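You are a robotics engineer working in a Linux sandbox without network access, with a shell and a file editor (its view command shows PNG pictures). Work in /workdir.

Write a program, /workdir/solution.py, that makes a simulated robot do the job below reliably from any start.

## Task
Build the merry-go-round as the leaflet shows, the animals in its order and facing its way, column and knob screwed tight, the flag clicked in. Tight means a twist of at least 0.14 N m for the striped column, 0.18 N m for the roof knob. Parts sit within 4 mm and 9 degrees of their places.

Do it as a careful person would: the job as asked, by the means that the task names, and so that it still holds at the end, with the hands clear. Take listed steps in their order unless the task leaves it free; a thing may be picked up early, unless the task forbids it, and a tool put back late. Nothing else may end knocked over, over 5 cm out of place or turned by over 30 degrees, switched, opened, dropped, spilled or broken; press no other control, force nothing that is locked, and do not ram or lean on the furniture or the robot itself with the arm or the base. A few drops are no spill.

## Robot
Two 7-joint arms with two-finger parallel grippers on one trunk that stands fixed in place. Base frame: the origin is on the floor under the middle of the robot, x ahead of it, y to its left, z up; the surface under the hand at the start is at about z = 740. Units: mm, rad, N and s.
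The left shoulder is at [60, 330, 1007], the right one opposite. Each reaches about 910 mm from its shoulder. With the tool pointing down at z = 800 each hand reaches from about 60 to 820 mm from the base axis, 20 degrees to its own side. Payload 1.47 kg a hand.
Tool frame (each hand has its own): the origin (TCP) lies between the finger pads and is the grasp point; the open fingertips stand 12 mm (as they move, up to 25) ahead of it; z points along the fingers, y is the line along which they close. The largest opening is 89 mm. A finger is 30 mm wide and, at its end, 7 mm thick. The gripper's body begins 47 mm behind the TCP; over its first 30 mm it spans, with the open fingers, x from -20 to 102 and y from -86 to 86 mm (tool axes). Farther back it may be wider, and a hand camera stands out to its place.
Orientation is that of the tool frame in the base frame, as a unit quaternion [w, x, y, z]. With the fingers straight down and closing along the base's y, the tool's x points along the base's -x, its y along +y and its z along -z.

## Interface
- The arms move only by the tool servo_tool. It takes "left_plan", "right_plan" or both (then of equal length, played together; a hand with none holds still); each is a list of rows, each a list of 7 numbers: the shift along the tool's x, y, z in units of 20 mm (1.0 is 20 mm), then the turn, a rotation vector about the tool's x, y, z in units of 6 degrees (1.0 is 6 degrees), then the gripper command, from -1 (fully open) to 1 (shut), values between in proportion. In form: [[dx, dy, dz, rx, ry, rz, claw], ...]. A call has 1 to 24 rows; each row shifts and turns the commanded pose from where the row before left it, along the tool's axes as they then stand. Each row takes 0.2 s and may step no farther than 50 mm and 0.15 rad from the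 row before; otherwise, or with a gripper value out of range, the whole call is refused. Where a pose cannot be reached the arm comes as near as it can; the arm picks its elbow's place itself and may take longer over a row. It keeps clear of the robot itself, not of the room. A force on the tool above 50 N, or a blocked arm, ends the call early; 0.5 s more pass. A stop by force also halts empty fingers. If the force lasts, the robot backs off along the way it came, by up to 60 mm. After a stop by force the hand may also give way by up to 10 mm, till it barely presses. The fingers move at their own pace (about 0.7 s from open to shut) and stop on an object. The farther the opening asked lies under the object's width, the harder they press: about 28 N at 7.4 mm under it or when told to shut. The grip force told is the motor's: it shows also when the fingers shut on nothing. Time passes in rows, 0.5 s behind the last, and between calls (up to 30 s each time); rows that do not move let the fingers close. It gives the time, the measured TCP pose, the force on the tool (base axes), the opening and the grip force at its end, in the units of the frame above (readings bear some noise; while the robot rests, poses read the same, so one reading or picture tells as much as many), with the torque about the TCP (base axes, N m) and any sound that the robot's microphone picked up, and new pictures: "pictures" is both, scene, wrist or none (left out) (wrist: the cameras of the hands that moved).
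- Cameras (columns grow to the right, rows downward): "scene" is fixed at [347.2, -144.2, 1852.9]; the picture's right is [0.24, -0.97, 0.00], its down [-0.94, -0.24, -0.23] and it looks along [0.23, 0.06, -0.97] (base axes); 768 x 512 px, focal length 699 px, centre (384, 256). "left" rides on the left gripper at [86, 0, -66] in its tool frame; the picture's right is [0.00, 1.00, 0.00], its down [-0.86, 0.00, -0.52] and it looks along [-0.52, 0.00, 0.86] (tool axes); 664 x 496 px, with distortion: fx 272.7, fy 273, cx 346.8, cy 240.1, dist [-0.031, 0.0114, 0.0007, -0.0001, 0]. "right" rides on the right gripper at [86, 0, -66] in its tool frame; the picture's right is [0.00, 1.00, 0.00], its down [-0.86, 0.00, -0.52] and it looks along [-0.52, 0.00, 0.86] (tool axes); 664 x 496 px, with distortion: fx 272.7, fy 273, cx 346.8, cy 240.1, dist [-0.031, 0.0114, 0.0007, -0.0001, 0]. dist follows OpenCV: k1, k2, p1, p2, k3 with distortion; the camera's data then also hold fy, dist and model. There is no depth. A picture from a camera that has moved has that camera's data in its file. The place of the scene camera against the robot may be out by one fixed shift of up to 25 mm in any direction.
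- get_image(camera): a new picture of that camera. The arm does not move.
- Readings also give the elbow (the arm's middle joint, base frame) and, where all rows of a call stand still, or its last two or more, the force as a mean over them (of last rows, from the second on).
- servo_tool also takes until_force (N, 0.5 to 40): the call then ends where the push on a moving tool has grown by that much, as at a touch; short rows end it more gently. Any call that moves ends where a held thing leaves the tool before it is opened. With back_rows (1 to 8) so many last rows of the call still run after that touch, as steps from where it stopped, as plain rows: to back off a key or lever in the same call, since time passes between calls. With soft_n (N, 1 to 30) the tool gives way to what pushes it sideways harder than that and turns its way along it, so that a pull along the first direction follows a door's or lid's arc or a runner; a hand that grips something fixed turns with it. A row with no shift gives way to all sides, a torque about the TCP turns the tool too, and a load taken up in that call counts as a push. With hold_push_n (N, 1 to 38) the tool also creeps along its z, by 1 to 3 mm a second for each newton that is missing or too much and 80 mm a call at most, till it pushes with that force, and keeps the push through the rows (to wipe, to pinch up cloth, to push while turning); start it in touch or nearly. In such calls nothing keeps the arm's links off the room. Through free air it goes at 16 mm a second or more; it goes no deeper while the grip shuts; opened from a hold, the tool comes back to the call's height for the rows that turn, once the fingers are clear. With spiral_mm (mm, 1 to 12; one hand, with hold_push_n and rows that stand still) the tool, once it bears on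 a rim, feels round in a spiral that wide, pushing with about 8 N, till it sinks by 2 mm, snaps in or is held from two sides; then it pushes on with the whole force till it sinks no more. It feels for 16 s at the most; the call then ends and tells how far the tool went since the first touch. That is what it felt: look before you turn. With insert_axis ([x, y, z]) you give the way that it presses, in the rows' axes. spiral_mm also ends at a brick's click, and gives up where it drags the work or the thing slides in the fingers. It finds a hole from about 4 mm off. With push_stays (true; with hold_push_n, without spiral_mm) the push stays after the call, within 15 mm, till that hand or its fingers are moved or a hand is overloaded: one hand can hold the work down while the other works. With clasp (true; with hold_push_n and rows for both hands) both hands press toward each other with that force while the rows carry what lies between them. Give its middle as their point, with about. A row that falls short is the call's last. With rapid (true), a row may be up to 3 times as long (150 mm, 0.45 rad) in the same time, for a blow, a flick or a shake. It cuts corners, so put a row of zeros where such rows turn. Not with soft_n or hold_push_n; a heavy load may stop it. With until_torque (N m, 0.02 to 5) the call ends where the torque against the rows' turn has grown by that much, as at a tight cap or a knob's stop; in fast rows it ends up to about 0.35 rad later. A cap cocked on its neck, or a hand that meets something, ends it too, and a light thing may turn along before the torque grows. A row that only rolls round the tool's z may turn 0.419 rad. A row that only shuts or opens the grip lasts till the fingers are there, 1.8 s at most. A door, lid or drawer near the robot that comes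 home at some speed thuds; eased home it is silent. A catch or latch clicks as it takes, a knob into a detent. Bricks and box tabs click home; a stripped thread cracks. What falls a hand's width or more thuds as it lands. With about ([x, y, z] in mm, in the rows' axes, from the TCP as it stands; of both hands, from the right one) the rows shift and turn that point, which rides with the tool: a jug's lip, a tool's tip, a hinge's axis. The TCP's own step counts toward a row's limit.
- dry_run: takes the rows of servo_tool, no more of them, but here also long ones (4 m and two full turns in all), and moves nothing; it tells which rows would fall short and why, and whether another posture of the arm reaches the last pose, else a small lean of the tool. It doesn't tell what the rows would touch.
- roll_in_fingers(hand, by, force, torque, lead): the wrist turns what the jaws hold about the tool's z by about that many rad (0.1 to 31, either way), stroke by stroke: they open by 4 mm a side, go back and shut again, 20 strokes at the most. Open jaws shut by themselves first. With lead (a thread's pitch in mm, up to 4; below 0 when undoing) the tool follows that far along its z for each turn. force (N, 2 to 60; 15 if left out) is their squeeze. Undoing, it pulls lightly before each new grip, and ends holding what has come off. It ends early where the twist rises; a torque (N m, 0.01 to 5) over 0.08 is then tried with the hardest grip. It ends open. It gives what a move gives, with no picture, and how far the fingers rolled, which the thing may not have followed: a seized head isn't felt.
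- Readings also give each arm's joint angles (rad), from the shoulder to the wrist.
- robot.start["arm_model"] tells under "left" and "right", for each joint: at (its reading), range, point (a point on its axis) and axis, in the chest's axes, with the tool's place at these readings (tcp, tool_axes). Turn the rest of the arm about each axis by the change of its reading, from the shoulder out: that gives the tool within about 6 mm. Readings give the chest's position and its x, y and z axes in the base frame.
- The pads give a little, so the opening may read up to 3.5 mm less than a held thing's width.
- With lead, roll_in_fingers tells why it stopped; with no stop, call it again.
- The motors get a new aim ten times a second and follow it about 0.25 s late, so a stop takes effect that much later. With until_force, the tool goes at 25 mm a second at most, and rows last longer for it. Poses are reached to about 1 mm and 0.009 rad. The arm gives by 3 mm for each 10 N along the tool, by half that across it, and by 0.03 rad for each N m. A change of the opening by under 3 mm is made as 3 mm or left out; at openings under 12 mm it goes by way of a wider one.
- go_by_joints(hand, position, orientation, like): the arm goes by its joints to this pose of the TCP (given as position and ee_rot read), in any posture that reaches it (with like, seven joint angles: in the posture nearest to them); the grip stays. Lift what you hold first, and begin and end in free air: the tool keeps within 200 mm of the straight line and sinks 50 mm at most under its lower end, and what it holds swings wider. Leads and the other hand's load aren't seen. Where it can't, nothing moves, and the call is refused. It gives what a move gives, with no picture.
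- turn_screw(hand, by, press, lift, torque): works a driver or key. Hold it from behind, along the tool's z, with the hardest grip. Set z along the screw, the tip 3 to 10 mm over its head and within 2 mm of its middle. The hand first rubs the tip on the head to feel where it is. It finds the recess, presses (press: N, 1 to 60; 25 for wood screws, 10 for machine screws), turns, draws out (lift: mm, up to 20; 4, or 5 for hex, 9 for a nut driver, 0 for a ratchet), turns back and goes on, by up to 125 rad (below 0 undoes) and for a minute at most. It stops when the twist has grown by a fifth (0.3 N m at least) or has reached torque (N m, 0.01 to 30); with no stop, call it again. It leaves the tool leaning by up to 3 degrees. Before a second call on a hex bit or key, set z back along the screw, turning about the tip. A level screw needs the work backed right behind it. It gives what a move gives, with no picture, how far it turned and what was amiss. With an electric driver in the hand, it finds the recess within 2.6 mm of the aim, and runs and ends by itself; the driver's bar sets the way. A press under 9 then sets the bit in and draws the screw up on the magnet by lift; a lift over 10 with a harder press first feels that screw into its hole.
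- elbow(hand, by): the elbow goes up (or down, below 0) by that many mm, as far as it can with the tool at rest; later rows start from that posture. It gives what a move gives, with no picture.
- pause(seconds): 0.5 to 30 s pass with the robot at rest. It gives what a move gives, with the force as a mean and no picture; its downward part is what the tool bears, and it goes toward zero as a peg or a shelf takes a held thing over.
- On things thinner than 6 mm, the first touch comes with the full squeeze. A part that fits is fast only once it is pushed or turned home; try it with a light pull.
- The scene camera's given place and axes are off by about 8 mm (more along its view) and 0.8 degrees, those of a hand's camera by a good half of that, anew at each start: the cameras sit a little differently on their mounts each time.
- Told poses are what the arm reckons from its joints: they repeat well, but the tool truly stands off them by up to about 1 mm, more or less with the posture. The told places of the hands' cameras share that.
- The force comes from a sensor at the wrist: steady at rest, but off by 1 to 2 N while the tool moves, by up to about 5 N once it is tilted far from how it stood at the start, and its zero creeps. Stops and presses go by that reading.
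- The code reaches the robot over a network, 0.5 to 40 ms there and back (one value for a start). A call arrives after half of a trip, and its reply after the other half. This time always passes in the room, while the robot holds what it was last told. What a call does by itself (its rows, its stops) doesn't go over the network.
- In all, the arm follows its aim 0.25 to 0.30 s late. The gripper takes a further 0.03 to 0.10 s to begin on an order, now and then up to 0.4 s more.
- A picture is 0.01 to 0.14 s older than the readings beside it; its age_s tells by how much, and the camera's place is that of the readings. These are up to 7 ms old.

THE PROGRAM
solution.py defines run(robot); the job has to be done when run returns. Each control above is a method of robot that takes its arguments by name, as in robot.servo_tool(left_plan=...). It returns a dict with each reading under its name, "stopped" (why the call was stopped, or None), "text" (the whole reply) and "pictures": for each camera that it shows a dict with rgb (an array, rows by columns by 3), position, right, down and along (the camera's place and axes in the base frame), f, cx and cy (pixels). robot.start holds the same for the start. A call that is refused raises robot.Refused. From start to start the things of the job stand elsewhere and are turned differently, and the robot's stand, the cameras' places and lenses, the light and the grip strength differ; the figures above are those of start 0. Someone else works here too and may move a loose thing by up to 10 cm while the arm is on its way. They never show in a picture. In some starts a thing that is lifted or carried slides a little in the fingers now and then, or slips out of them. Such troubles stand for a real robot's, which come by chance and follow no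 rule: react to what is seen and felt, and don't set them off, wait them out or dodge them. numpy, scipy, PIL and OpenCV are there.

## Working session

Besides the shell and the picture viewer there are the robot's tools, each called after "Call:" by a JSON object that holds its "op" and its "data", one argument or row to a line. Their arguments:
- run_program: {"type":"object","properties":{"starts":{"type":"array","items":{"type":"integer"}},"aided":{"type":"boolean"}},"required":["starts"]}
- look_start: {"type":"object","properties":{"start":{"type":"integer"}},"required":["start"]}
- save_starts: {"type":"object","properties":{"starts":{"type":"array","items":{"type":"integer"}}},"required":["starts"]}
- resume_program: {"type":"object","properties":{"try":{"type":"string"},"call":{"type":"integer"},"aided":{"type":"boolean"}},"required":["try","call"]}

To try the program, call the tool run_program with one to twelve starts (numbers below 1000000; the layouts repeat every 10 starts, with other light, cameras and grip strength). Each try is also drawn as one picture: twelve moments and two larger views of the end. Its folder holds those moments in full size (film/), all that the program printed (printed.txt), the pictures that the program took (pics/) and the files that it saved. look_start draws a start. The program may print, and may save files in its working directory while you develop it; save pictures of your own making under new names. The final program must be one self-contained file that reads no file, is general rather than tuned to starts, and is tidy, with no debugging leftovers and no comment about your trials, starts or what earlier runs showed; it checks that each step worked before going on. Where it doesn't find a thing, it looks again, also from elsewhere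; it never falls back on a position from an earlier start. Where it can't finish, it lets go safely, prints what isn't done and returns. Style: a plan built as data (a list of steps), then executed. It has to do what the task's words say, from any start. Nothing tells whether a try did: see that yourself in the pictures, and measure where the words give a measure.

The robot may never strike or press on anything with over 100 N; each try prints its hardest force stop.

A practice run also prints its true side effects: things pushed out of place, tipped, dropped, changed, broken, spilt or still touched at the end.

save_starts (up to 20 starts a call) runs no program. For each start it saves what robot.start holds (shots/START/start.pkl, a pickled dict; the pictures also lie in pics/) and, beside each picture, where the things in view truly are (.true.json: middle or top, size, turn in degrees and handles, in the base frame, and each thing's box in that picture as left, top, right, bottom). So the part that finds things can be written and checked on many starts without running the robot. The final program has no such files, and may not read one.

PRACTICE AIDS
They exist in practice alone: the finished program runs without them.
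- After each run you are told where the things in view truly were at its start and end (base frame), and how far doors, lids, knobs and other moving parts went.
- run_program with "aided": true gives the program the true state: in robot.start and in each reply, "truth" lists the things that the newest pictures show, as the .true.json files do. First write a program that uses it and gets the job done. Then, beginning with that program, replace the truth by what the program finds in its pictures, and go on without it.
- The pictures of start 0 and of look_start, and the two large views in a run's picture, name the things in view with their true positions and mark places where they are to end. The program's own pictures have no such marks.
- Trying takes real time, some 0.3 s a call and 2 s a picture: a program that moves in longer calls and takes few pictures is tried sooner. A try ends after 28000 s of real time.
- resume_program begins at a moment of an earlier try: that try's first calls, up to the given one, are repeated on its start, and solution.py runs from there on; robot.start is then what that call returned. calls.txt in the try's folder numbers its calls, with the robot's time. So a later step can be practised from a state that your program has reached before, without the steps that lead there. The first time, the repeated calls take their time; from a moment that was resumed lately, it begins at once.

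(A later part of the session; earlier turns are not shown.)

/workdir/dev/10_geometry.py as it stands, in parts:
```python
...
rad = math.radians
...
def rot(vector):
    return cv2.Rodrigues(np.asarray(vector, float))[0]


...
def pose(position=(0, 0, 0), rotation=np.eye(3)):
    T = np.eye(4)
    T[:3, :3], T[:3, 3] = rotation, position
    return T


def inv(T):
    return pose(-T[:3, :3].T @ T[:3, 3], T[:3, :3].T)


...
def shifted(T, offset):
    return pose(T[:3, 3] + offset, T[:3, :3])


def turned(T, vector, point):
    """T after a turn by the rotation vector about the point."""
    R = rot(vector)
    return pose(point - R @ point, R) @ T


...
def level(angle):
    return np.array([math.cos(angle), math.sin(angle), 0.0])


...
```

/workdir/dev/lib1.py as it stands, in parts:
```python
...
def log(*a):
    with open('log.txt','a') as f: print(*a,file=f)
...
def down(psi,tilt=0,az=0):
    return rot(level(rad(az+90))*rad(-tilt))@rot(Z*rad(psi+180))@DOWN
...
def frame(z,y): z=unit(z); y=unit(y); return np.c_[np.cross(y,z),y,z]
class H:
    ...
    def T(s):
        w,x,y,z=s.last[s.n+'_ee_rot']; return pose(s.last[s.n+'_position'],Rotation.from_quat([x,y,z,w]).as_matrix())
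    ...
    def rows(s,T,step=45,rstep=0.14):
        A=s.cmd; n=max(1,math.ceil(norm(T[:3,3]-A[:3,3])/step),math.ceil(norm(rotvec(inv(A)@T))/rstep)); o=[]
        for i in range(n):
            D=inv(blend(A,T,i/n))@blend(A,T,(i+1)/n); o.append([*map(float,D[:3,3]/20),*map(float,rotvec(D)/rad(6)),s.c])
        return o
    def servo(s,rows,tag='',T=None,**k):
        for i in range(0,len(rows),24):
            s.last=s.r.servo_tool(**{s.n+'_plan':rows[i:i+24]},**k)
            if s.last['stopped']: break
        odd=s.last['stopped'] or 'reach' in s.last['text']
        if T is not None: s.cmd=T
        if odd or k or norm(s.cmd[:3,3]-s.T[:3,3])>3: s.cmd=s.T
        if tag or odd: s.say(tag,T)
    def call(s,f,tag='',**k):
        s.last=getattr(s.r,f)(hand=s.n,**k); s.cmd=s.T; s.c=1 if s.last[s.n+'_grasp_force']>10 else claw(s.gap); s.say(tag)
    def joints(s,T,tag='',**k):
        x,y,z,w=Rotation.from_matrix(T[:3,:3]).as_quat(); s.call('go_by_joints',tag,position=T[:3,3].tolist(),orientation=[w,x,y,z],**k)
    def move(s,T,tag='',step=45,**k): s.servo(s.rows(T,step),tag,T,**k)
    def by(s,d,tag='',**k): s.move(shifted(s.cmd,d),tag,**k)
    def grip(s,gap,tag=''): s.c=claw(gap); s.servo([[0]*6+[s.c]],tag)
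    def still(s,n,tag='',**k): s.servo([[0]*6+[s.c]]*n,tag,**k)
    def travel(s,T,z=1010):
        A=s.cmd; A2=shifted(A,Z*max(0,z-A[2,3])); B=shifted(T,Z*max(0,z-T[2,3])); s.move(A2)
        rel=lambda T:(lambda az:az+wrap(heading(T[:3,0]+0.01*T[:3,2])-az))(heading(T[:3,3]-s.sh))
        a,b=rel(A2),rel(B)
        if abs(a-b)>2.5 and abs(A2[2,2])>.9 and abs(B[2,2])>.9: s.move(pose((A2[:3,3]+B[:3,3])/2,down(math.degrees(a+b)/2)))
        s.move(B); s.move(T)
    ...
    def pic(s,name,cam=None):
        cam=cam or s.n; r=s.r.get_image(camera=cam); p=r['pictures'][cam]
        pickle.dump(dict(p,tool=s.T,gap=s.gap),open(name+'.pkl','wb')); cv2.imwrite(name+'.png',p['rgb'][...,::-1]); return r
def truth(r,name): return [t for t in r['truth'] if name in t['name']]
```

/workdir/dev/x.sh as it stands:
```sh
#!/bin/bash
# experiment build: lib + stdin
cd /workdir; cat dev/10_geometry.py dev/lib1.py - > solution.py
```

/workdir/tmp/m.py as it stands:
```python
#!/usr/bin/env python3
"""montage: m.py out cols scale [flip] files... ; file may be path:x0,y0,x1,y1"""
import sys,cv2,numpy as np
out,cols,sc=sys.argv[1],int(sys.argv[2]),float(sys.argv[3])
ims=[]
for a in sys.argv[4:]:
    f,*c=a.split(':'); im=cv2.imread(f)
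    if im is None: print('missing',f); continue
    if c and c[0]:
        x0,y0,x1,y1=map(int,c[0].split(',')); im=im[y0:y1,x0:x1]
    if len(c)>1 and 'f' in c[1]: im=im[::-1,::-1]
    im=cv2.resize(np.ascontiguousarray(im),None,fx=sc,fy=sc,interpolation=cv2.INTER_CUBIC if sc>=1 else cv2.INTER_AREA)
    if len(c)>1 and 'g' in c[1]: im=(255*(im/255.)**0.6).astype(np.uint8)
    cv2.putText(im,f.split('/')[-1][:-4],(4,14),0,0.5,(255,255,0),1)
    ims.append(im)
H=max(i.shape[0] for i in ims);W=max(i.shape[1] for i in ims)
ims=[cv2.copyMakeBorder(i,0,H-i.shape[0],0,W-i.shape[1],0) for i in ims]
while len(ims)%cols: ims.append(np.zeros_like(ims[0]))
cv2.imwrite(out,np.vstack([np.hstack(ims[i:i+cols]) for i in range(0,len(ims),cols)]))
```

View /workdir/tmp/a.png

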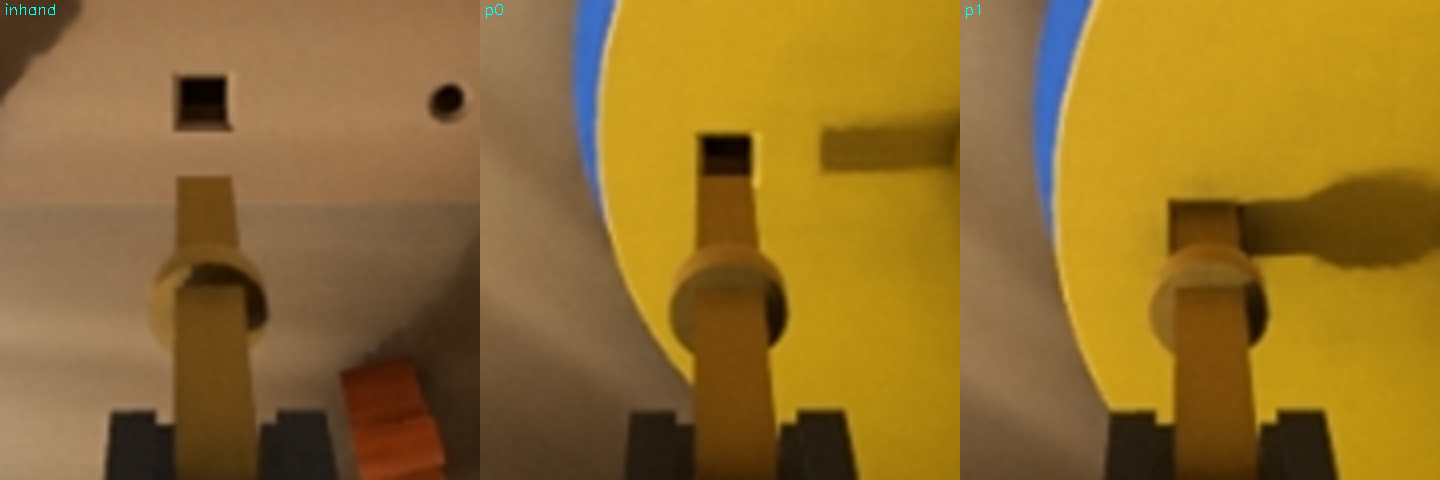

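```bash
cd /workdir
dev/x.sh <<'E'
def run(robot):
    L,R=H(robot,'left'),H(robot,'right')
    def tr(r):
        b=truth(r,'base'); p=truth(r,'platform'); a=truth(r,'rabbit');return b and b[0]['centre'][:2],p and p[0]['yaw'],a and (a[0]['centre'],a[0]['yaw'],a[0]['tilt']),[ (t['centre'],t['yaw'],t['tilt']) for t in truth(r,'pole') if t['centre'][0]<700]
    L.grip(22); L.by(Z*60,'up'); log(tr(L.pic('a0')))
    A=pose([624+0.9,416,740],rot(Z*rad(-179)))
    t=rad(25); G=A@pose([0,0,28],frame([-math.sin(t),0,-math.cos(t)],-Y))@pose([0,0,-22]); log(G[:3,0],G[:3,3])
    if G[0,0]<0: G=G@pose(rotation=rot(Z*math.pi))
    L.grip(40); L.travel(shifted(G,Z*60),1000); L.move(G,'down',step=15); L.grip(0,'grip'); L.by(Z*80); L.pic('a1')
    hold=inv(G)@A
    S=pose([546,9.6,807],rot(Z*rad(131+90))); P=S@inv(hold); rd=level(rad(131)); tg=np.cross(Z,rd)
    L.travel(shifted(P,Z*85),1000); log(tr(L.pic('a2')))
    for dr,dt,dy in [(0,0,0),(1,0,0),(-1,0,0),(1.5,0,0),(-1.5,0,0),(2,0,0),(-2,0,0),(0,0,4),(0,1,0),(0,-1,0),(0,-2,0),(0,2,0),(0,0,0)]:
        L.by(Z*(P[2,3]+80-L.cmd[2,3]),step=10)
        Q=turned(shifted(P,rd*dr+tg*dt+Z*78),Z*rad(dy),S[:3,3]+rd*dr+tg*dt); L.move(Q); L.last=robot.servo_tool(left_plan=L.rows(shifted(Q,-Z*18)),until_force=5); L.cmd=L.T
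        e=L.T[:3,3]-P[:3,3]
        log((dr,dt,dy),'got',np.round([e@rd,e@tg,e[2]],1),'F',np.round([np.array(L.last['left_contact_force'])@k for k in (rd,tg,Z)],1),tr(L.pic('p')))
E
```

```text
(no output)
```

Call:
{"op": "resume_program", "data": {
  "try": "013_start2",
  "call": 148,
  "aided": true
}}

```text
start 2: the program ran to its end; ended at 428 s after 67 calls; force stops 0; side effects: merry rabbit is still touched; picture: runs/015_start2/film.png
truly, at the start (base frame, mm): merry-go-round base middle [590.0, -30.0, 783.0], turned -90.0 degrees; bearing ring middle [397.0, -479.0, 744.0], turned -77.0 degrees; round platform middle [441.0, 199.0, 756.0], turned 76.0 degrees; square pole middle [737.0, 344.0, 805.0], turned -86.0 degrees; wooden pony middle [339.0, 419.0, 773.0], turned 170.0 degrees; square pole middle [741.0, 290.0, 805.0], turned -86.0 degrees; wooden elephant middle [455.0, 372.0, 770.0], turned -151.0 degrees; square pole middle [745.0, 235.0, 805.0], turned -86.0 degrees; wooden rabbit middle [624.0, 416.0, 774.0], turned -179.0 degrees; square pole middle [748.0, 180.0, 805.0], turned -86.0 degrees; wooden lion middle [642.0, 118.0, 768.0], turned -161.0 degrees; striped roof middle [455.0, -274.0, 763.0], turned -113.0 degrees; crown ring middle [496.0, -504.0, 744.0], turned -100.0 degrees; striped column middle [720.0, -510.0, 756.0], turned 16.0 degrees; roof knob middle [758.0, -280.0, 753.0], turned 30.0 degrees; peg flag middle [610.0, -253.0, 745.0], turned -82.0 degrees
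truly, at the end (base frame, mm): merry-go-round base middle [590.0, -40.0, 783.0], turned -94.0 degrees; round platform middle [591.0, -40.0, 796.0], turned 43.0 degrees; square pole middle [737.0, 344.0, 805.0], turned -86.0 degrees; square pole middle [741.0, 290.0, 805.0], turned -86.0 degrees; wooden elephant middle [455.0, 372.0, 770.0], turned -151.0 degrees; square pole middle [745.0, 235.0, 805.0], turned -86.0 degrees; wooden rabbit middle [543.0, 8.0, 901.0], turned -139.0 degrees; square pole middle [544.0, 8.0, 840.0], turned -48.0 degrees; wooden lion middle [642.0, 118.0, 768.0], turned -161.0 degrees; striped roof middle [455.0, -274.0, 763.0], turned -113.0 degrees; crown ring middle [496.0, -504.0, 744.0], turned -100.0 degrees; striped column middle [590.0, -40.0, 891.0], turned -155.0 degrees; roof knob middle [758.0, -280.0, 753.0], turned 30.0 degrees; peg flag middle [610.0, -253.0, 745.0], turned -82.0 degrees; pole holder middle [745.0, 235.0, 751.0], turned -86.0 degrees; merry-go-round leaflet middle [920.0, 15.0, 873.0], turned -96.0 degrees
```

```bash
cd /workdir; cat runs/015_start2/log.txt | cut -c1-250;  cd runs/015_start2; ../../tmp/m.py /workdir/tmp/a.png 4 1.5 a0.png:220,120,480,440 a1.png:220,120,480,440 a2.png:220,120,480,440 p.png:220,120,480,440
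```

```text
up l t 373.7 [544.7, 9.8, 950.8] ('err', [-0.9, 0.4, -1.6], [0, 0, 0]) F [-0.2, -0.3, -0.2] M [0.05, -0.05, 0.0] gap 21.9 0.0
([590.0, -40.0], 41.0, ([624.0, 416.0, 774.0], -179.0, 0), [([547.0, 9.0, 840.0], -49.0, 0)])
[-0.90616975 -0.01581725 -0.42261826] [615.60381431 415.83773448 787.93877131]
down l t 381.2 [616.9, 415.3, 787.3] ('err', [1.3, -0.5, -0.6], [-2, -1, 3]) F [-0.2, -0.9, 0.5] M [0.12, -0.02, 0.05] gap 40.0 0.0
grip l t 382.1 [616.9, 415.1, 787.0]  F [-0.6, -0.6, 0.1] M [0.08, -0.11, 0.03] gap 20.0 27.6
([590.0, -40.0], 41.0, ([545.0, 7.0, 926.0], -139.0, 0), [])
(0, 0, 0) got [-1.9 -0.8 71.6] F [-0.2  0.6  1.8] ([590.0, -40.0], 42.0, ([546.0, 7.0, 913.0], -139.0, 1), [])
(1, 0, 0) got [ 1.   0.3 71.8] F [0.1 1.  1.6] ([590.0, -40.0], 42.0, ([543.0, 8.0, 913.0], -139.0, 0), [])
(-1, 0, 0) got [-1.4  0.1 71.5] F [0.  0.6 1.6] ([590.0, -40.0], 42.0, ([545.0, 7.0, 913.0], -139.0, 0), [])
(1.5, 0, 0) got [ 1.6  0.2 71.7] F [0.1 0.9 1.3] ([590.0, -40.0], 42.0, ([543.0, 9.0, 913.0], -139.0, 0), [])
(-1.5, 0, 0) got [-1.3 -0.5 71.6] F [0.  0.5 1.7] ([590.0, -40.0], 42.0, ([545.0, 7.0, 913.0], -139.0, 0), [])
(2, 0, 0) got [ 1.9  0.2 71.8] F [-0.1  0.8  2. ] ([590.0, -40.0], 43.0, ([543.0, 9.0, 913.0], -139.0, 0), [])
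(-2, 0, 0) got [-2.   0.3 70.4] F [-0.2  0.6 -0.2] ([590.0, -40.0], 43.0, ([545.0, 6.0, 912.0], -139.0, 0), [([545.0, 7.0, 840.0], -48.0, 1)])
(0, 0, 4) got [ 0.1 -0.1 71.4] F [0.1 0.7 1.5] ([590.0, -40.0], 43.0, ([544.0, 8.0, 913.0], -135.0, 0), [])
(0, 1, 0) got [-0.7  0.7 71.5] F [0.  0.6 1.9] ([590.0, -40.0], 43.0, ([544.0, 7.0, 913.0], -139.0, 1), [])
(0, -1, 0) got [-0.1 -0.4 71.6] F [-0.2  0.6  1.9] ([590.0, -40.0], 43.0, ([545.0, 8.0, 913.0], -139.0, 0), [([545.0, 7.0, 838.0], -47.0, 1)])
(0, -2, 0) got [ 0.2 -2.2 71.5] F [-0.2  0.6  1.6] ([590.0, -40.0], 43.0, ([546.0, 10.0, 913.0], -139.0, 0), [([545.0, 7.0, 838.0], -47.0, 0)])
(0, 2, 0) got [-0.5  1.7 71.6] F [-0.   0.7  1.6] ([590.0, -40.0], 43.0, ([543.0, 6.0, 913.0], -139.0, 0), [])
(0, 0, 0) got [ 1.4  0.8 59.6] F [-0.1  0.5  0.6] ([590.0, -40.0], 43.0, ([543.0, 8.0, 901.0], -139.0, 0), [([544.0, 8.0, 840.0], -48.0, 2)])
```

View /workdir/tmp/a.png

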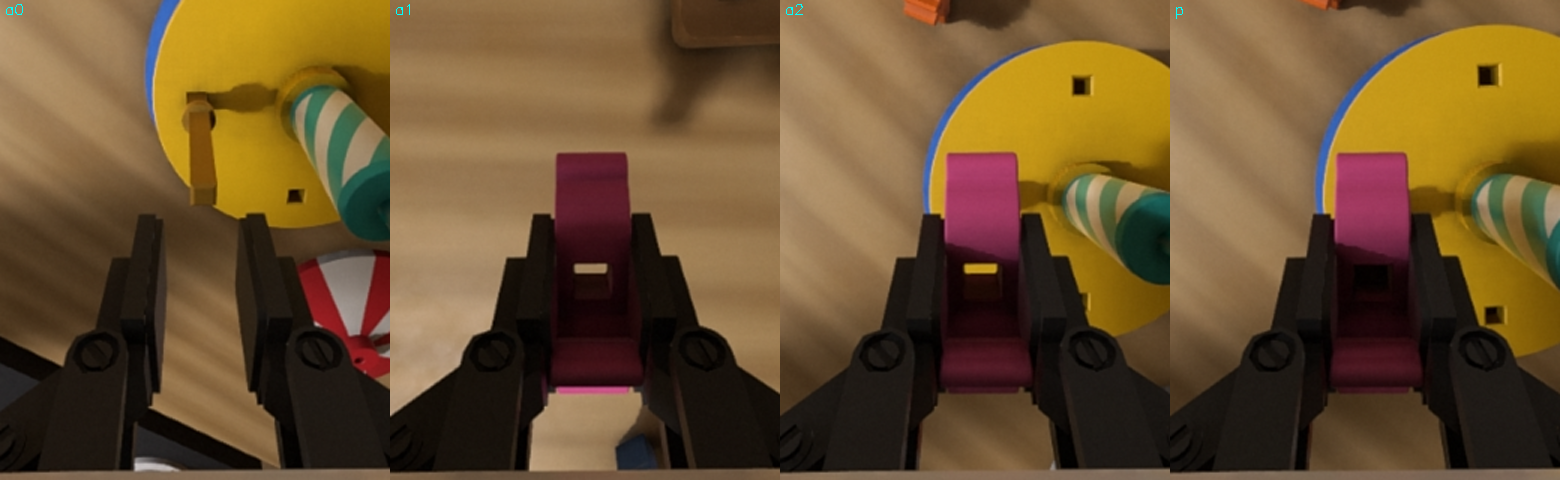

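```bash
cd /workdir; sed -n 150,166p runs/015_start2/calls.txt | tr '\n' ';'; dev/x.sh <<'E'
def run(robot):
    L,R=H(robot,'left'),H(robot,'right')
    L.move(pose([480,250,1000],L.cmd[:3,:3]))
    P=pose([480,60,1000],frame([0,-1,0.0],-X)); log(P[:3,0])
    L.joints(P,'side')
    Q=pose([480,-70,985],frame([0,1,-0.6],X)); log(Q[:3,0])
    R.joints(shifted(Q,-Y*50),'side'); R.pic('b1'); R.by(Y*40); R.pic('b2');R.by(-Z*40); R.pic('b3')
E
```

```text
150 373.7 s servo_tool;151 373.7 s get_image;152 374.7 s servo_tool;153 375.7 s servo_tool;154 378.3 s servo_tool;155 379.8 s servo_tool;156 381.2 s servo_tool;157 382.1 s servo_tool;158 383.9 s servo_tool;159 383.9 s get_image;160 385.3 s servo_tool;161 387.9 s servo_tool;162 389.7 s servo_tool;163 389.7 s get_image;164 390.7 s servo_tool;165 391.5 s servo_tool;166 392.8 s servo_tool;
```

```bash
cd /workdir; dev/x.sh <<'E'
def run(robot):
    L,R=H(robot,'left'),H(robot,'right')
    L.move(pose([480,300,1050],L.cmd[:3,:3]))
    L.joints(pose([450,100,1050],frame([0,-1,0.0],X)),'side')
    Q=pose([450,9,1037],frame([0,1,0],X))
    R.joints(shifted(Q,-Y*50),'side'); R.move(Q); R.pic('b1'); R.by(Y*15-Z*30); R.pic('b2');R.by(X*20+Z*45); R.pic('b3')
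E
```

```text
(no output)
```

Call:
{"op": "resume_program", "data": {
  "try": "015_start2",
  "call": 159
}}

```text
start 2: the program ran to its end; ended at 396 s after 9 calls; force stops 0; side effects: merry rabbit is still touched; picture: runs/016_start2/film.png
truly, at the start (base frame, mm): merry-go-round base middle [590.0, -30.0, 783.0], turned -90.0 degrees; bearing ring middle [397.0, -479.0, 744.0], turned -77.0 degrees; round platform middle [441.0, 199.0, 756.0], turned 76.0 degrees; square pole middle [737.0, 344.0, 805.0], turned -86.0 degrees; wooden pony middle [339.0, 419.0, 773.0], turned 170.0 degrees; square pole middle [741.0, 290.0, 805.0], turned -86.0 degrees; wooden elephant middle [455.0, 372.0, 770.0], turned -151.0 degrees; square pole middle [745.0, 235.0, 805.0], turned -86.0 degrees; wooden rabbit middle [624.0, 416.0, 774.0], turned -179.0 degrees; square pole middle [748.0, 180.0, 805.0], turned -86.0 degrees; wooden lion middle [642.0, 118.0, 768.0], turned -161.0 degrees; striped roof middle [455.0, -274.0, 763.0], turned -113.0 degrees; crown ring middle [496.0, -504.0, 744.0], turned -100.0 degrees; striped column middle [720.0, -510.0, 756.0], turned 16.0 degrees; roof knob middle [758.0, -280.0, 753.0], turned 30.0 degrees; peg flag middle [610.0, -253.0, 745.0], turned -82.0 degrees
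truly, at the end (base frame, mm): merry-go-round base middle [590.0, -40.0, 783.0], turned -94.0 degrees; round platform middle [590.0, -40.0, 796.0], turned 41.0 degrees; square pole middle [737.0, 344.0, 805.0], turned -86.0 degrees; wooden pony middle [339.0, 419.0, 773.0], turned 170.0 degrees; square pole middle [741.0, 290.0, 805.0], turned -86.0 degrees; wooden elephant middle [455.0, 372.0, 770.0], turned -151.0 degrees; square pole middle [745.0, 235.0, 805.0], turned -86.0 degrees; wooden rabbit middle [453.0, 85.0, 1050.0], turned 91.0 degrees; square pole middle [547.0, 9.0, 840.0], turned -49.0 degrees; wooden lion middle [642.0, 118.0, 768.0], turned -161.0 degrees; striped roof middle [455.0, -274.0, 763.0], turned -113.0 degrees; crown ring middle [496.0, -504.0, 744.0], turned -100.0 degrees; striped column middle [590.0, -40.0, 891.0], turned -155.0 degrees; roof knob middle [758.0, -280.0, 753.0], turned 30.0 degrees; peg flag middle [610.0, -253.0, 745.0], turned -82.0 degrees; pole holder middle [745.0, 235.0, 751.0], turned -86.0 degrees
```

```bash
cd /workdir; cat runs/016_start2/log.txt | cut -c1-250;  cd runs/016_start2; ../../tmp/m.py /workdir/tmp/a.png 3 2.5 b{1,2,3}.png:230,80,430,330
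```

```text
side l t 389.7 [450.3, 98.5, 1048.8]  F [0.3, -1.2, -0.1] M [0.05, -0.01, -0.03] gap 20.0 27.9
side r t 393.2 [450.5, -41.0, 1036.7]  F [-0.1, -2.4, -0.2] M [0.0, -0.02, -0.02] gap 49.7 0.0
```

View /workdir/tmp/a.png

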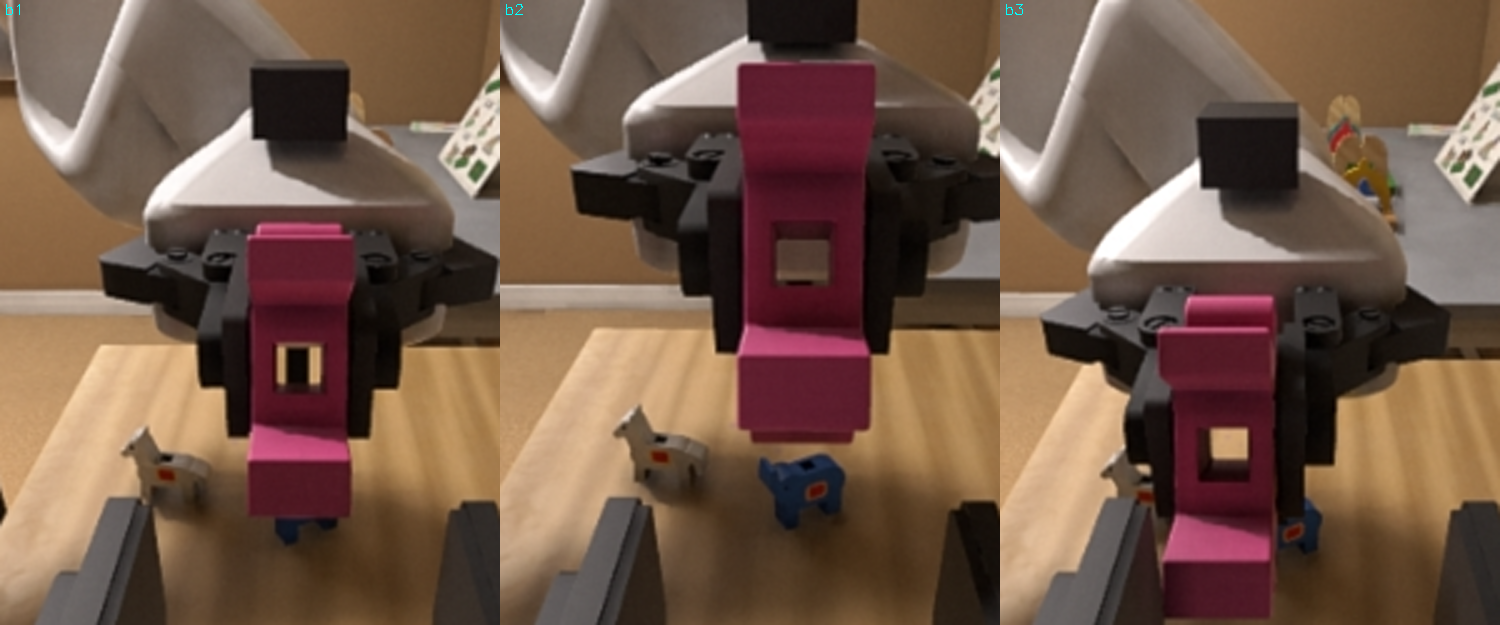

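```bash
cd /workdir; dev/x.sh <<'E'
def run(robot):
    L,R=H(robot,'left'),H(robot,'right'); rng=np.random.default_rng(1)
    R.grip(88); R.joints(pose([440,-90,880],down(42,60,42)))
    def tr(n='p'):
        r=R.pic(n); a=truth(r,'rabbit')[0]; p=[t for t in truth(r,'pole') if t['centre'][0]<700][0]; pl=truth(r,'platform')[0]
        return a,p,pl
    a,p,pl=tr('o0'); log(a,p,pl)
    hole=np.array(a['centre'])-0.9*level(rad(a['yaw'])); off=L.T[:3,3]-hole; off[2]=0; R0=L.cmd[:3,:3]; z0=L.cmd[2,3]-85
    for k in range(24):
        a,p,pl=tr(); rd=level(rad(pl['yaw']+90)); tg=np.cross(Z,rd)
        d=[(0,0),(1,0),(-1,0),(0,1),(0,-1),(2,0),(-2,0),(0,2),(0,-2),(3,0),(0,3),(0,0)][k%12]
        pc=np.array([*p['centre'][:2],0.])
        Q=pose(pc+off+rd*d[0]+tg*d[1]+Z*(z0+77),R0); L.move(Q); e0=L.T[:3,3]-off-pc
        L.last=robot.servo_tool(left_plan=L.rows(shifted(Q,-Z*14)),until_force=6); L.cmd=L.T
        e=L.T[:3,3]-off-pc; a2,p2,pl2=tr('q%d'%k)
        log(d,'pre',np.round([e0@rd,e0@tg],1),'post',np.round([e@rd,e@tg,e[2]-z0],1),'pole',p['centre'],p['tilt'],pl['yaw'],'->',p2['centre'],p2['tilt'],pl2['yaw'],'an',a2['centre'])
        L.by(Z*(z0+80-L.cmd[2,3]),step=10)
E
```

```text
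(no output)
```

Call:
{"op": "resume_program", "data": {
  "try": "015_start2",
  "call": 163,
  "aided": true
}}

```text
start 2: the program ran to its end; ended at 466 s after 123 calls; force stops 0; side effects: merry rabbit is still touched; picture: runs/017_start2/film.png
truly, at the start (base frame, mm): merry-go-round base middle [590.0, -30.0, 783.0], turned -90.0 degrees; bearing ring middle [397.0, -479.0, 744.0], turned -77.0 degrees; round platform middle [441.0, 199.0, 756.0], turned 76.0 degrees; square pole middle [737.0, 344.0, 805.0], turned -86.0 degrees; wooden pony middle [339.0, 419.0, 773.0], turned 170.0 degrees; square pole middle [741.0, 290.0, 805.0], turned -86.0 degrees; wooden elephant middle [455.0, 372.0, 770.0], turned -151.0 degrees; square pole middle [745.0, 235.0, 805.0], turned -86.0 degrees; wooden rabbit middle [624.0, 416.0, 774.0], turned -179.0 degrees; square pole middle [748.0, 180.0, 805.0], turned -86.0 degrees; wooden lion middle [642.0, 118.0, 768.0], turned -161.0 degrees; striped roof middle [455.0, -274.0, 763.0], turned -113.0 degrees; crown ring middle [496.0, -504.0, 744.0], turned -100.0 degrees; striped column middle [720.0, -510.0, 756.0], turned 16.0 degrees; roof knob middle [758.0, -280.0, 753.0], turned 30.0 degrees; peg flag middle [610.0, -253.0, 745.0], turned -82.0 degrees
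truly, at the end (base frame, mm): merry-go-round base middle [590.0, -40.0, 783.0], turned -94.0 degrees; round platform middle [590.0, -41.0, 796.0], turned 45.0 degrees; square pole middle [737.0, 344.0, 805.0], turned -86.0 degrees; wooden pony middle [339.0, 419.0, 773.0], turned 170.0 degrees; square pole middle [741.0, 290.0, 805.0], turned -86.0 degrees; wooden elephant middle [455.0, 372.0, 770.0], turned -151.0 degrees; square pole middle [745.0, 235.0, 805.0], turned -86.0 degrees; wooden rabbit middle [543.0, 5.0, 920.0], turned -139.0 degrees; square pole middle [544.0, 6.0, 840.0], turned -45.0 degrees; wooden lion middle [642.0, 118.0, 768.0], turned -161.0 degrees; striped roof middle [455.0, -274.0, 763.0], turned -113.0 degrees; crown ring middle [496.0, -504.0, 744.0], turned -100.0 degrees; striped column middle [590.0, -40.0, 891.0], turned -155.0 degrees; roof knob middle [758.0, -280.0, 753.0], turned 30.0 degrees; peg flag middle [610.0, -253.0, 745.0], turned -82.0 degrees; pole holder middle [745.0, 235.0, 751.0], turned -86.0 degrees
```

```bash
cd /workdir; cat runs/017_start2/log.txt | cut -c1-250 | sed 's/\.0\b//g';  cd runs/017_start2; ../../tmp/m.py /workdir/tmp/a.png 3 0.8 o0.png q0.png q1.png
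```

```text
 r t 394.3 [440, -89.6, 879.4]  F [0.8, -1.9, 1.6] M [-0.03, 0.21, 0.26] gap 87.5 0.1
{'name': 'wooden rabbit', 'centre': [545, 7, 926], 'size': [67, 20, 67], 'yaw': -139, 'tilt': 0, 'foot_top_z': [892, 960]} {'name': 'square pole', 'centre': [547, 9, 840], 'size': [18, 18, 114], 'yaw': -49, 'tilt': 0, 
(0, 0) pre [ 0.3 -0.2] post [ 0.5 -0.4 63. ] pole [547, 9, 840] 0 41 -> [546, 9, 840] 1 41 an [547, 9, 904]
(1, 0) pre [1.3 0.4] post [ 0.8  0.2 71.8] pole [546, 10, 840] 0 41 -> [547, 9, 838] 0 42 an [545, 9, 913]
(-1, 0) pre [-0.   0.7] post [-0.9 -0.2 62.3] pole [547, 9, 840] 0 42 -> [547, 8, 840] 1 42 an [548, 8, 903]
(0, 1) pre [0.4 0.9] post [ 0.1  1.2 71.7] pole [547, 9, 840] 0 42 -> [547, 9, 838] 1 42 an [546, 7, 913]
(0, -1) pre [ 0.3 -0.5] post [ 0.7 -1.  62.3] pole [546, 9, 840] 0 42 -> [546, 9, 840] 0 42 an [546, 9, 903]
(2, 0) pre [2.  0.5] post [ 1.7 -0.7 72. ] pole [546, 9, 840] 0 42 -> [547, 9, 838] 1 42 an [545, 9, 913]
(-2, 0) pre [-1.9  1.2] post [-2.3  0.3 71.9] pole [546, 9, 840] 0 42 -> [546, 9, 838] 0 42 an [547, 6, 913]
(0, 2) pre [0.6 3. ] post [ 0.   2.1 72. ] pole [546, 8, 840] 0 42 -> [546, 8, 838] 1 42 an [544, 6, 913]
(0, -2) pre [ 0.7 -1.6] post [ 0.4 -1.9 62.2] pole [546, 8, 840] 0 42 -> [546, 8, 840] 0 42 an [547, 9, 903]
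(3, 0) pre [2.9 0.7] post [ 2.7  0.2 72. ] pole [546, 8, 840] 0 42 -> [546, 8, 838] 1 43 an [544, 9, 913]
(0, 3) pre [1.1 3.4] post [ 0.1  2.8 72. ] pole [546, 8, 840] 0 43 -> [546, 8, 838] 1 43 an [544, 5, 913]
(0, 0) pre [ 0.4 -0.2] post [ 0.4 -0.  71.9] pole [545, 8, 840] 0 43 -> [546, 8, 838] 0 43 an [545, 7, 913]
(0, 0) pre [0.6 0.3] post [-0.6  0.  71.9] pole [545, 8, 840] 0 43 -> [546, 8, 838] 1 43 an [545, 7, 913]
(1, 0) pre [ 1.8 -0.1] post [ 1.1 -0.6 71.7] pole [545, 8, 840] 0 43 -> [545, 8, 838] 1 43 an [544, 9, 913]
(-1, 0) pre [-0.2  1.6] post [-0.8 -0.1 71.7] pole [545, 8, 840] 0 43 -> [546, 8, 838] 1 43 an [545, 6, 913]
(0, 1) pre [0.8 1.9] post [-0.1  2.2 71.8] pole [545, 8, 840] 0 43 -> [545, 7, 838] 0 44 an [543, 5, 913]
(0, -1) pre [ 0.6 -1. ] post [ 0.8 -1.7 62.7] pole [545, 7, 840] 0 44 -> [545, 7, 840] 0 44 an [545, 8, 904]
(2, 0) pre [1.8 0.5] post [ 1.6  0.1 71.8] pole [545, 7, 840] 0 44 -> [545, 8, 838] 1 44 an [543, 7, 913]
(-2, 0) pre [-1.8 -0.1] post [-2.2  0.5 71.7] pole [545, 7, 840] 0 44 -> [545, 7, 838] 0 44 an [546, 4, 913]
(0, 2) pre [0.5 1.8] post [ 0.6  1.2 71.7] pole [544, 7, 840] 0 44 -> [545, 7, 838] 0 44 an [542, 5, 913]
(0, -2) pre [ 0.  -1.5] post [-0.  -1.6 62.5] pole [544, 7, 840] 0 44 -> [544, 7, 840] 0 44 an [545, 7, 904]
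(3, 0) pre [3.  0.6] post [ 2.8 -0.5 71.8] pole [544, 7, 840] 0 44 -> [544, 7, 838] 1 45 an [542, 8, 913]
(0, 3) pre [0.1 3.6] post [-0.3  3.3 71.7] pole [544, 7, 840] 0 45 -> [544, 7, 838] 0 45 an [542, 3, 913]
(0, 0) pre [0.1 0.7] post [ 0.   0.  71.7] pole [544, 6, 840] 0 45 -> [544, 7, 838] 1 45 an [544, 5, 913]
```

View /workdir/tmp/a.png

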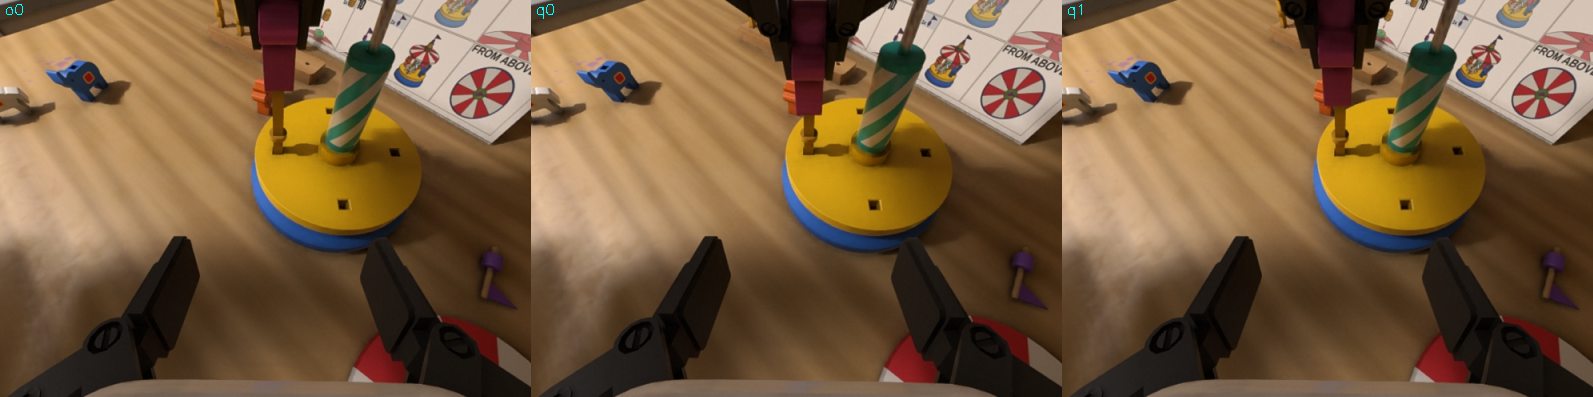

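```bash
cd /workdir
dev/x.sh <<'E'
def run(robot):
    L,R=H(robot,'left'),H(robot,'right')
    def tr(r,*n): log('   ',*[(k,t['centre'],t['yaw'],t['tilt'],t['foot_top_z']) for k in n for t in truth(r,k)])
    R.grip(88); R.joints(pose([440,-90,880],down(42,60,42)))
    L.by([2.2,3,-8]); L.by(-Z*14,'on',until_force=4); L.by(-Z*65,'seat',until_force=4); tr(R.pic('q0'),'rabbit','platform')
    L.grip(28); L.by(Z*30,step=10); L.by(Z*100,'away'); tr(R.pic('q1'),'rabbit','platform')
    R.by(Z*120); B=np.array([590.3,-40.3,0])
    L.move(pose([460,90,1010],down(-45,60,-45)))
    for name,c,z,w,dz in (('roof',(455,-274),796,60,56),('crown',(496,-504),766,65,26)):
        G=pose([*c,z],down(0)); R.grip(w); R.travel(shifted(G,Z*40),1000); R.move(G,step=15); R.grip(0,'grip')
        P=pose(B+Z*(968+5+dz),down(30)); R.travel(P,1050); R.by(-Z*(70 if name=='roof' else 25),name,until_force=5); tr(L.pic(name),name); R.grip(w); R.by(Z*70)
    G=pose([758,-280,768],down(0)); R.grip(50); R.travel(shifted(G,Z*40),850) if 0 else (R.travel(pose([650,-280,900],down(0)),1000),R.move(shifted(G,Z*40))); R.move(G,'down',step=15); R.grip(0,'grip'); R.by(Z*40); R.move(pose([600,-280,900],down(0)))
    P=pose(B+Z*(968+5+28),down(30)); R.travel(P,1020); R.by(-Z*20,'knob',until_force=4); tr(L.pic('k0'),'knob','column')
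    R.call('roll_in_fingers','roll',by=31,lead=1.25,torque=0.26); tr(L.pic('k1'),'knob','column','base','roof')
E
```

```text
(no output)
```

Call:
{"op": "resume_program", "data": {
  "try": "015_start2",
  "call": 163,
  "aided": true
}}

```text
start 2: the program ran to its end; ended at 529 s after 54 calls; force stops 0; side effects: none; picture: runs/018_start2/film.png
truly, at the start (base frame, mm): merry-go-round base middle [590.0, -30.0, 783.0], turned -90.0 degrees; bearing ring middle [397.0, -479.0, 744.0], turned -77.0 degrees; round platform middle [441.0, 199.0, 756.0], turned 76.0 degrees; square pole middle [737.0, 344.0, 805.0], turned -86.0 degrees; wooden pony middle [339.0, 419.0, 773.0], turned 170.0 degrees; square pole middle [741.0, 290.0, 805.0], turned -86.0 degrees; wooden elephant middle [455.0, 372.0, 770.0], turned -151.0 degrees; square pole middle [745.0, 235.0, 805.0], turned -86.0 degrees; wooden rabbit middle [624.0, 416.0, 774.0], turned -179.0 degrees; square pole middle [748.0, 180.0, 805.0], turned -86.0 degrees; wooden lion middle [642.0, 118.0, 768.0], turned -161.0 degrees; striped roof middle [455.0, -274.0, 763.0], turned -113.0 degrees; crown ring middle [496.0, -504.0, 744.0], turned -100.0 degrees; striped column middle [720.0, -510.0, 756.0], turned 16.0 degrees; roof knob middle [758.0, -280.0, 753.0], turned 30.0 degrees; peg flag middle [610.0, -253.0, 745.0], turned -82.0 degrees
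truly, at the end (base frame, mm): merry-go-round base middle [590.0, -40.0, 783.0], turned -94.0 degrees; round platform middle [591.0, -41.0, 796.0], turned 41.0 degrees; square pole middle [737.0, 344.0, 805.0], turned -86.0 degrees; wooden pony middle [339.0, 419.0, 773.0], turned 170.0 degrees; square pole middle [741.0, 290.0, 805.0], turned -86.0 degrees; wooden elephant middle [455.0, 372.0, 770.0], turned -151.0 degrees; square pole middle [745.0, 235.0, 805.0], turned -86.0 degrees; wooden rabbit middle [548.0, 9.0, 843.0], turned -138.0 degrees; square pole middle [547.0, 9.0, 840.0], turned -48.0 degrees; wooden lion middle [642.0, 118.0, 768.0], turned -161.0 degrees; striped roof middle [590.0, -41.0, 928.0], turned -83.0 degrees; crown ring middle [590.0, -41.0, 955.0], turned -70.0 degrees; roof knob middle [590.0, -40.0, 975.0], turned 80.0 degrees; peg flag middle [610.0, -253.0, 745.0], turned -82.0 degrees; merry-go-round leaflet middle [920.0, 15.0, 873.0], turned -96.0 degrees; pole holder middle [745.0, 235.0, 751.0], turned -86.0 degrees
```

```bash
cd /workdir; cat runs/018_start2/log.txt | cut -c1-350 | sed 's/\.0\b//g';  cd runs/018_start2; ../../tmp/m.py /workdir/tmp/a.png 3 1.2 {q0,q1,roof,crown,k0,k1}.png:130,0,560,300
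```

```text
 r t 394.3 [440, -89.6, 879.4]  F [0.8, -1.9, 1.6] M [-0.03, 0.21, 0.26] gap 87.5 0.1
on l t 396.2 [542, 5.6, 917.2] ('err', [-0.3, 0.3, -0.4], [0, 0, -2]) F [0, -0.5, 0.2] M [0.05, 0.01, 0.02] gap 20 27.7
seat l t 399.3 [542.1, 5.7, 854.4] ('err', [0.1, 0.1, 2.2], [0, -2, 2]) F [-0.5, -0.2, 3] M [0.06, -0.04, 0.02] gap 20 27.5
    ('rabbit', [548, 10, 841], -139, 0, [807, 875]) ('platform', [590, -40, 797], 41, 2, [777, 817])
away l t 402.7 [541.9, 5.6, 981.4] ('err', [-0.2, -0.1, -3], [1, 4, -1]) F [-0.6, -0.1, 0.2] M [0.01, -0.09, -0.01] gap 28.4 0
    ('rabbit', [548, 9, 843], -138, 1, [809, 877]) ('platform', [590, -41, 796], 41, 0, [780, 813])
grip r t 415.5 [455.4, -275, 796.6]  F [-0.6, 0.2, 0.7] M [-0.31, -0.03, -0.02] gap 35.6 27.6
roof r t 423.7 [590.9, -40.6, 961] ('err', [0.6, -0.3, 2], [1, 2, 3]) F [-0.4, 0.1, 1.5] M [-0.07, -0.04, -0.01] gap 35.6 27.5
    ('roof', [590, -41, 928], -83, 0, [904, 951]) ('roof', [758, -280, 753], 30, 0, [740, 766])
grip r t 435.2 [496.1, -504.6, 765]  F [-0.5, -0.2, 0.7] M [0.01, -0.1, 0] gap 41.6 26.9
crown r t 443 [589.9, -40.5, 975.5] ('err', [-0.4, -0.2, 1.5], [-1, -2, 0]) F [0, -0.2, 0.9] M [0.01, 0, 0] gap 41.6 27.1 stopped in row 1 (right hand): the force on the tool changed by as much as was asked
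    ('crown', [590, -40, 955], -70, 0, [951, 959])
down r t 454.9 [757.8, -280.5, 769.3] ('err', [-0.2, -0.5, 1.3], [0, 2, 0]) F [0, 0.2, 0.3] M [-0.04, -0.02, 0] gap 49.7 0
grip r t 456.1 [757.9, -280.5, 768.3]  F [-0.2, 0.3, 0.4] M [-0.07, -0.03, 0] gap 29.7 27.8
knob r t 465.1 [589.5, -41, 994.2] ('err', [-0.8, -0.7, 13.2], [-2, 1, -2]) F [-0.6, 0.3, 0.1] M [-0.03, -0.04, 0.02] gap 29.7 28.4 stopped in row 1 (right hand): the force on the tool changed by as much as was asked
    ('knob', [590, -40, 979], 60, 0, [966, 992]) ('column', [590, -40, 891], -155, 0, [815, 968])
roll r t 529.3 [590.5, -40.6, 991.7]  F [0, 0, 0.2] M [-0.01, -0.03, 0] gap 44.8 0.1 fingers rolled: 18.5 strokes: 7
    ('knob', [590, -40, 975], 80, 0, [962, 988]) ('column', [590, -40, 891], -155, 0, [815, 968]) ('base', [590, -40, 783], -94, 0, [740, 826]) ('roof', [590, -41, 928], -83, 0, [905, 951]) ('roof', [590, -40, 975], 80, 0, [962, 988])
```

View /workdir/tmp/a.png

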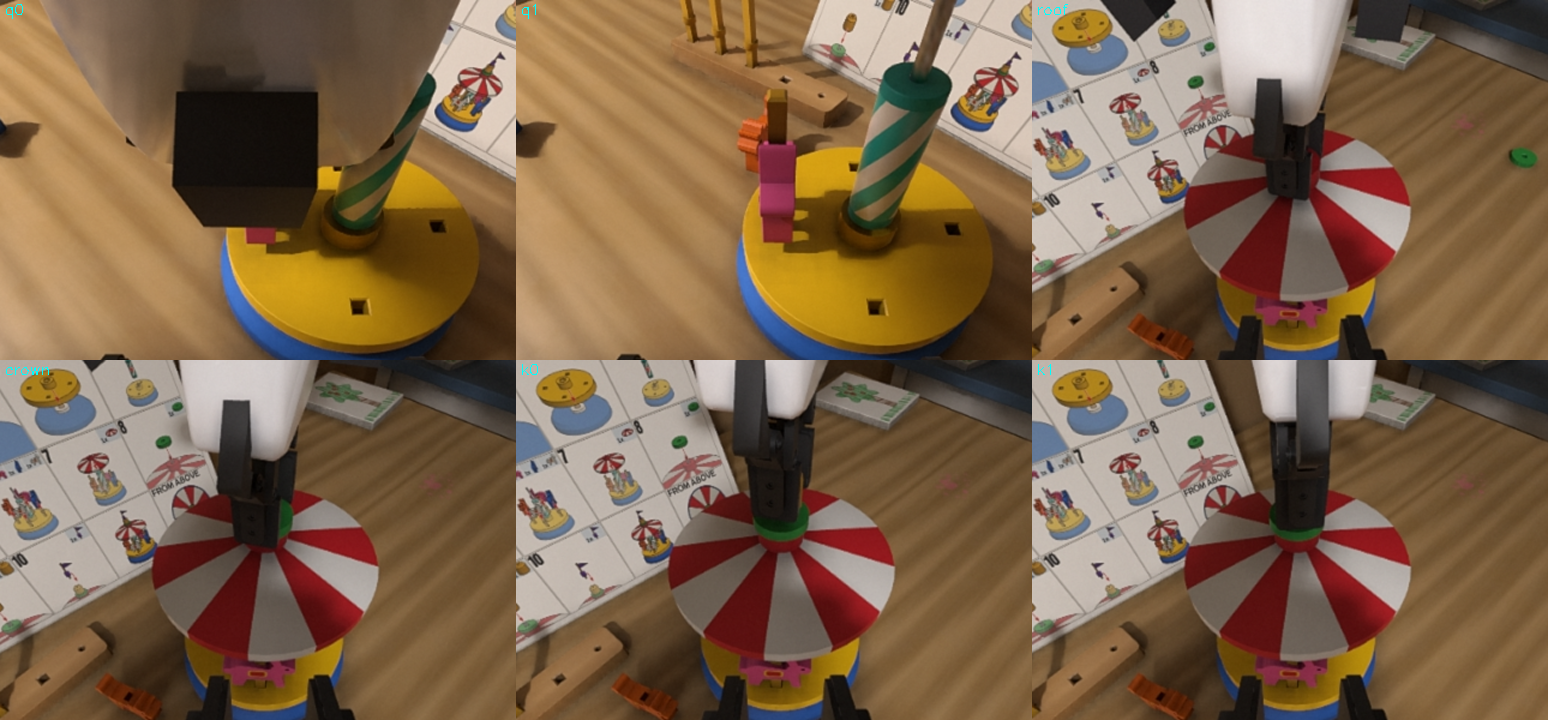

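```bash
cd /workdir
N=$(tail -1 runs/018_start2/calls.txt | cut -d' ' -f1); echo $N
dev/x.sh <<'E'
def run(robot):
    L,R=H(robot,'left'),H(robot,'right')
    def tr(r,*n): log('   ',*[(k,t['centre'],t['yaw'],t['tilt'],t['foot_top_z']) for k in n for t in truth(r,k)])
    for i in range(3):
        R.call('roll_in_fingers','roll',by=31,lead=1.25,torque=0.26); tr(L.pic('k1'),'knob','column','base')
        if 'rose' in R.last['text']: break
    R.grip(0); R.still(3,'rest')
    for i in range(3):
        R.servo([[0,0,0,0,0,0.2,1]]*2+[[0]*6+[1]]*3,'twist'); tr(L.pic('k2'),'knob','column','base')
    R.grip(50); R.by(Z*50); R.pic('k3')
    R.travel(pose([610,-253,860],down(8)),1040); r=R.pic('f0'); log(truth(r,'flag'))
    R.travel(pose([610,-200,790],down(-82,20,-82)),860); r=R.pic('f1')
E
```

```text
217
```

Call:
{"op": "resume_program", "data": {
  "try": "018_start2",
  "call": 217,
  "aided": true
}}

```text
start 2: the program ran to its end; ended at 652 s after 23 calls; force stops 1, the hardest at 62 N; side effects: merry roof is still touched; picture: runs/019_start2/film.png
truly, at the start (base frame, mm): merry-go-round base middle [590.0, -30.0, 783.0], turned -90.0 degrees; bearing ring middle [397.0, -479.0, 744.0], turned -77.0 degrees; round platform middle [441.0, 199.0, 756.0], turned 76.0 degrees; square pole middle [737.0, 344.0, 805.0], turned -86.0 degrees; wooden pony middle [339.0, 419.0, 773.0], turned 170.0 degrees; square pole middle [741.0, 290.0, 805.0], turned -86.0 degrees; wooden elephant middle [455.0, 372.0, 770.0], turned -151.0 degrees; square pole middle [745.0, 235.0, 805.0], turned -86.0 degrees; wooden rabbit middle [624.0, 416.0, 774.0], turned -179.0 degrees; square pole middle [748.0, 180.0, 805.0], turned -86.0 degrees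; wooden lion middle [642.0, 118.0, 768.0], turned -161.0 degrees; striped roof middle [455.0, -274.0, 763.0], turned -113.0 degrees; crown ring middle [496.0, -504.0, 744.0], turned -100.0 degrees; striped column middle [720.0, -510.0, 756.0], turned 16.0 degrees; roof knob middle [758.0, -280.0, 753.0], turned 30.0 degrees; peg flag middle [610.0, -253.0, 745.0], turned -82.0 degrees
truly, at the end (base frame, mm): merry-go-round base middle [590.0, -40.0, 783.0], turned -95.0 degrees; round platform middle [591.0, -41.0, 796.0], turned 41.0 degrees; square pole middle [737.0, 344.0, 805.0], turned -86.0 degrees; wooden pony middle [339.0, 419.0, 773.0], turned 170.0 degrees; square pole middle [741.0, 290.0, 805.0], turned -86.0 degrees; square pole middle [745.0, 235.0, 805.0], turned -86.0 degrees; wooden rabbit middle [548.0, 9.0, 843.0], turned -138.0 degrees; square pole middle [547.0, 9.0, 840.0], turned -48.0 degrees; wooden lion middle [642.0, 118.0, 768.0], turned -161.0 degrees; striped roof middle [590.0, -41.0, 928.0], turned -76.0 degrees; crown ring middle [590.0, -41.0, 955.0], turned -63.0 degrees; roof knob middle [590.0, -40.0, 972.0], turned 64.0 degrees; peg flag middle [610.0, -253.0, 745.0], turned -82.0 degrees; merry-go-round leaflet middle [920.0, 15.0, 873.0], turned -96.0 degrees; pole holder middle [745.0, 235.0, 751.0], turned -86.0 degrees
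```

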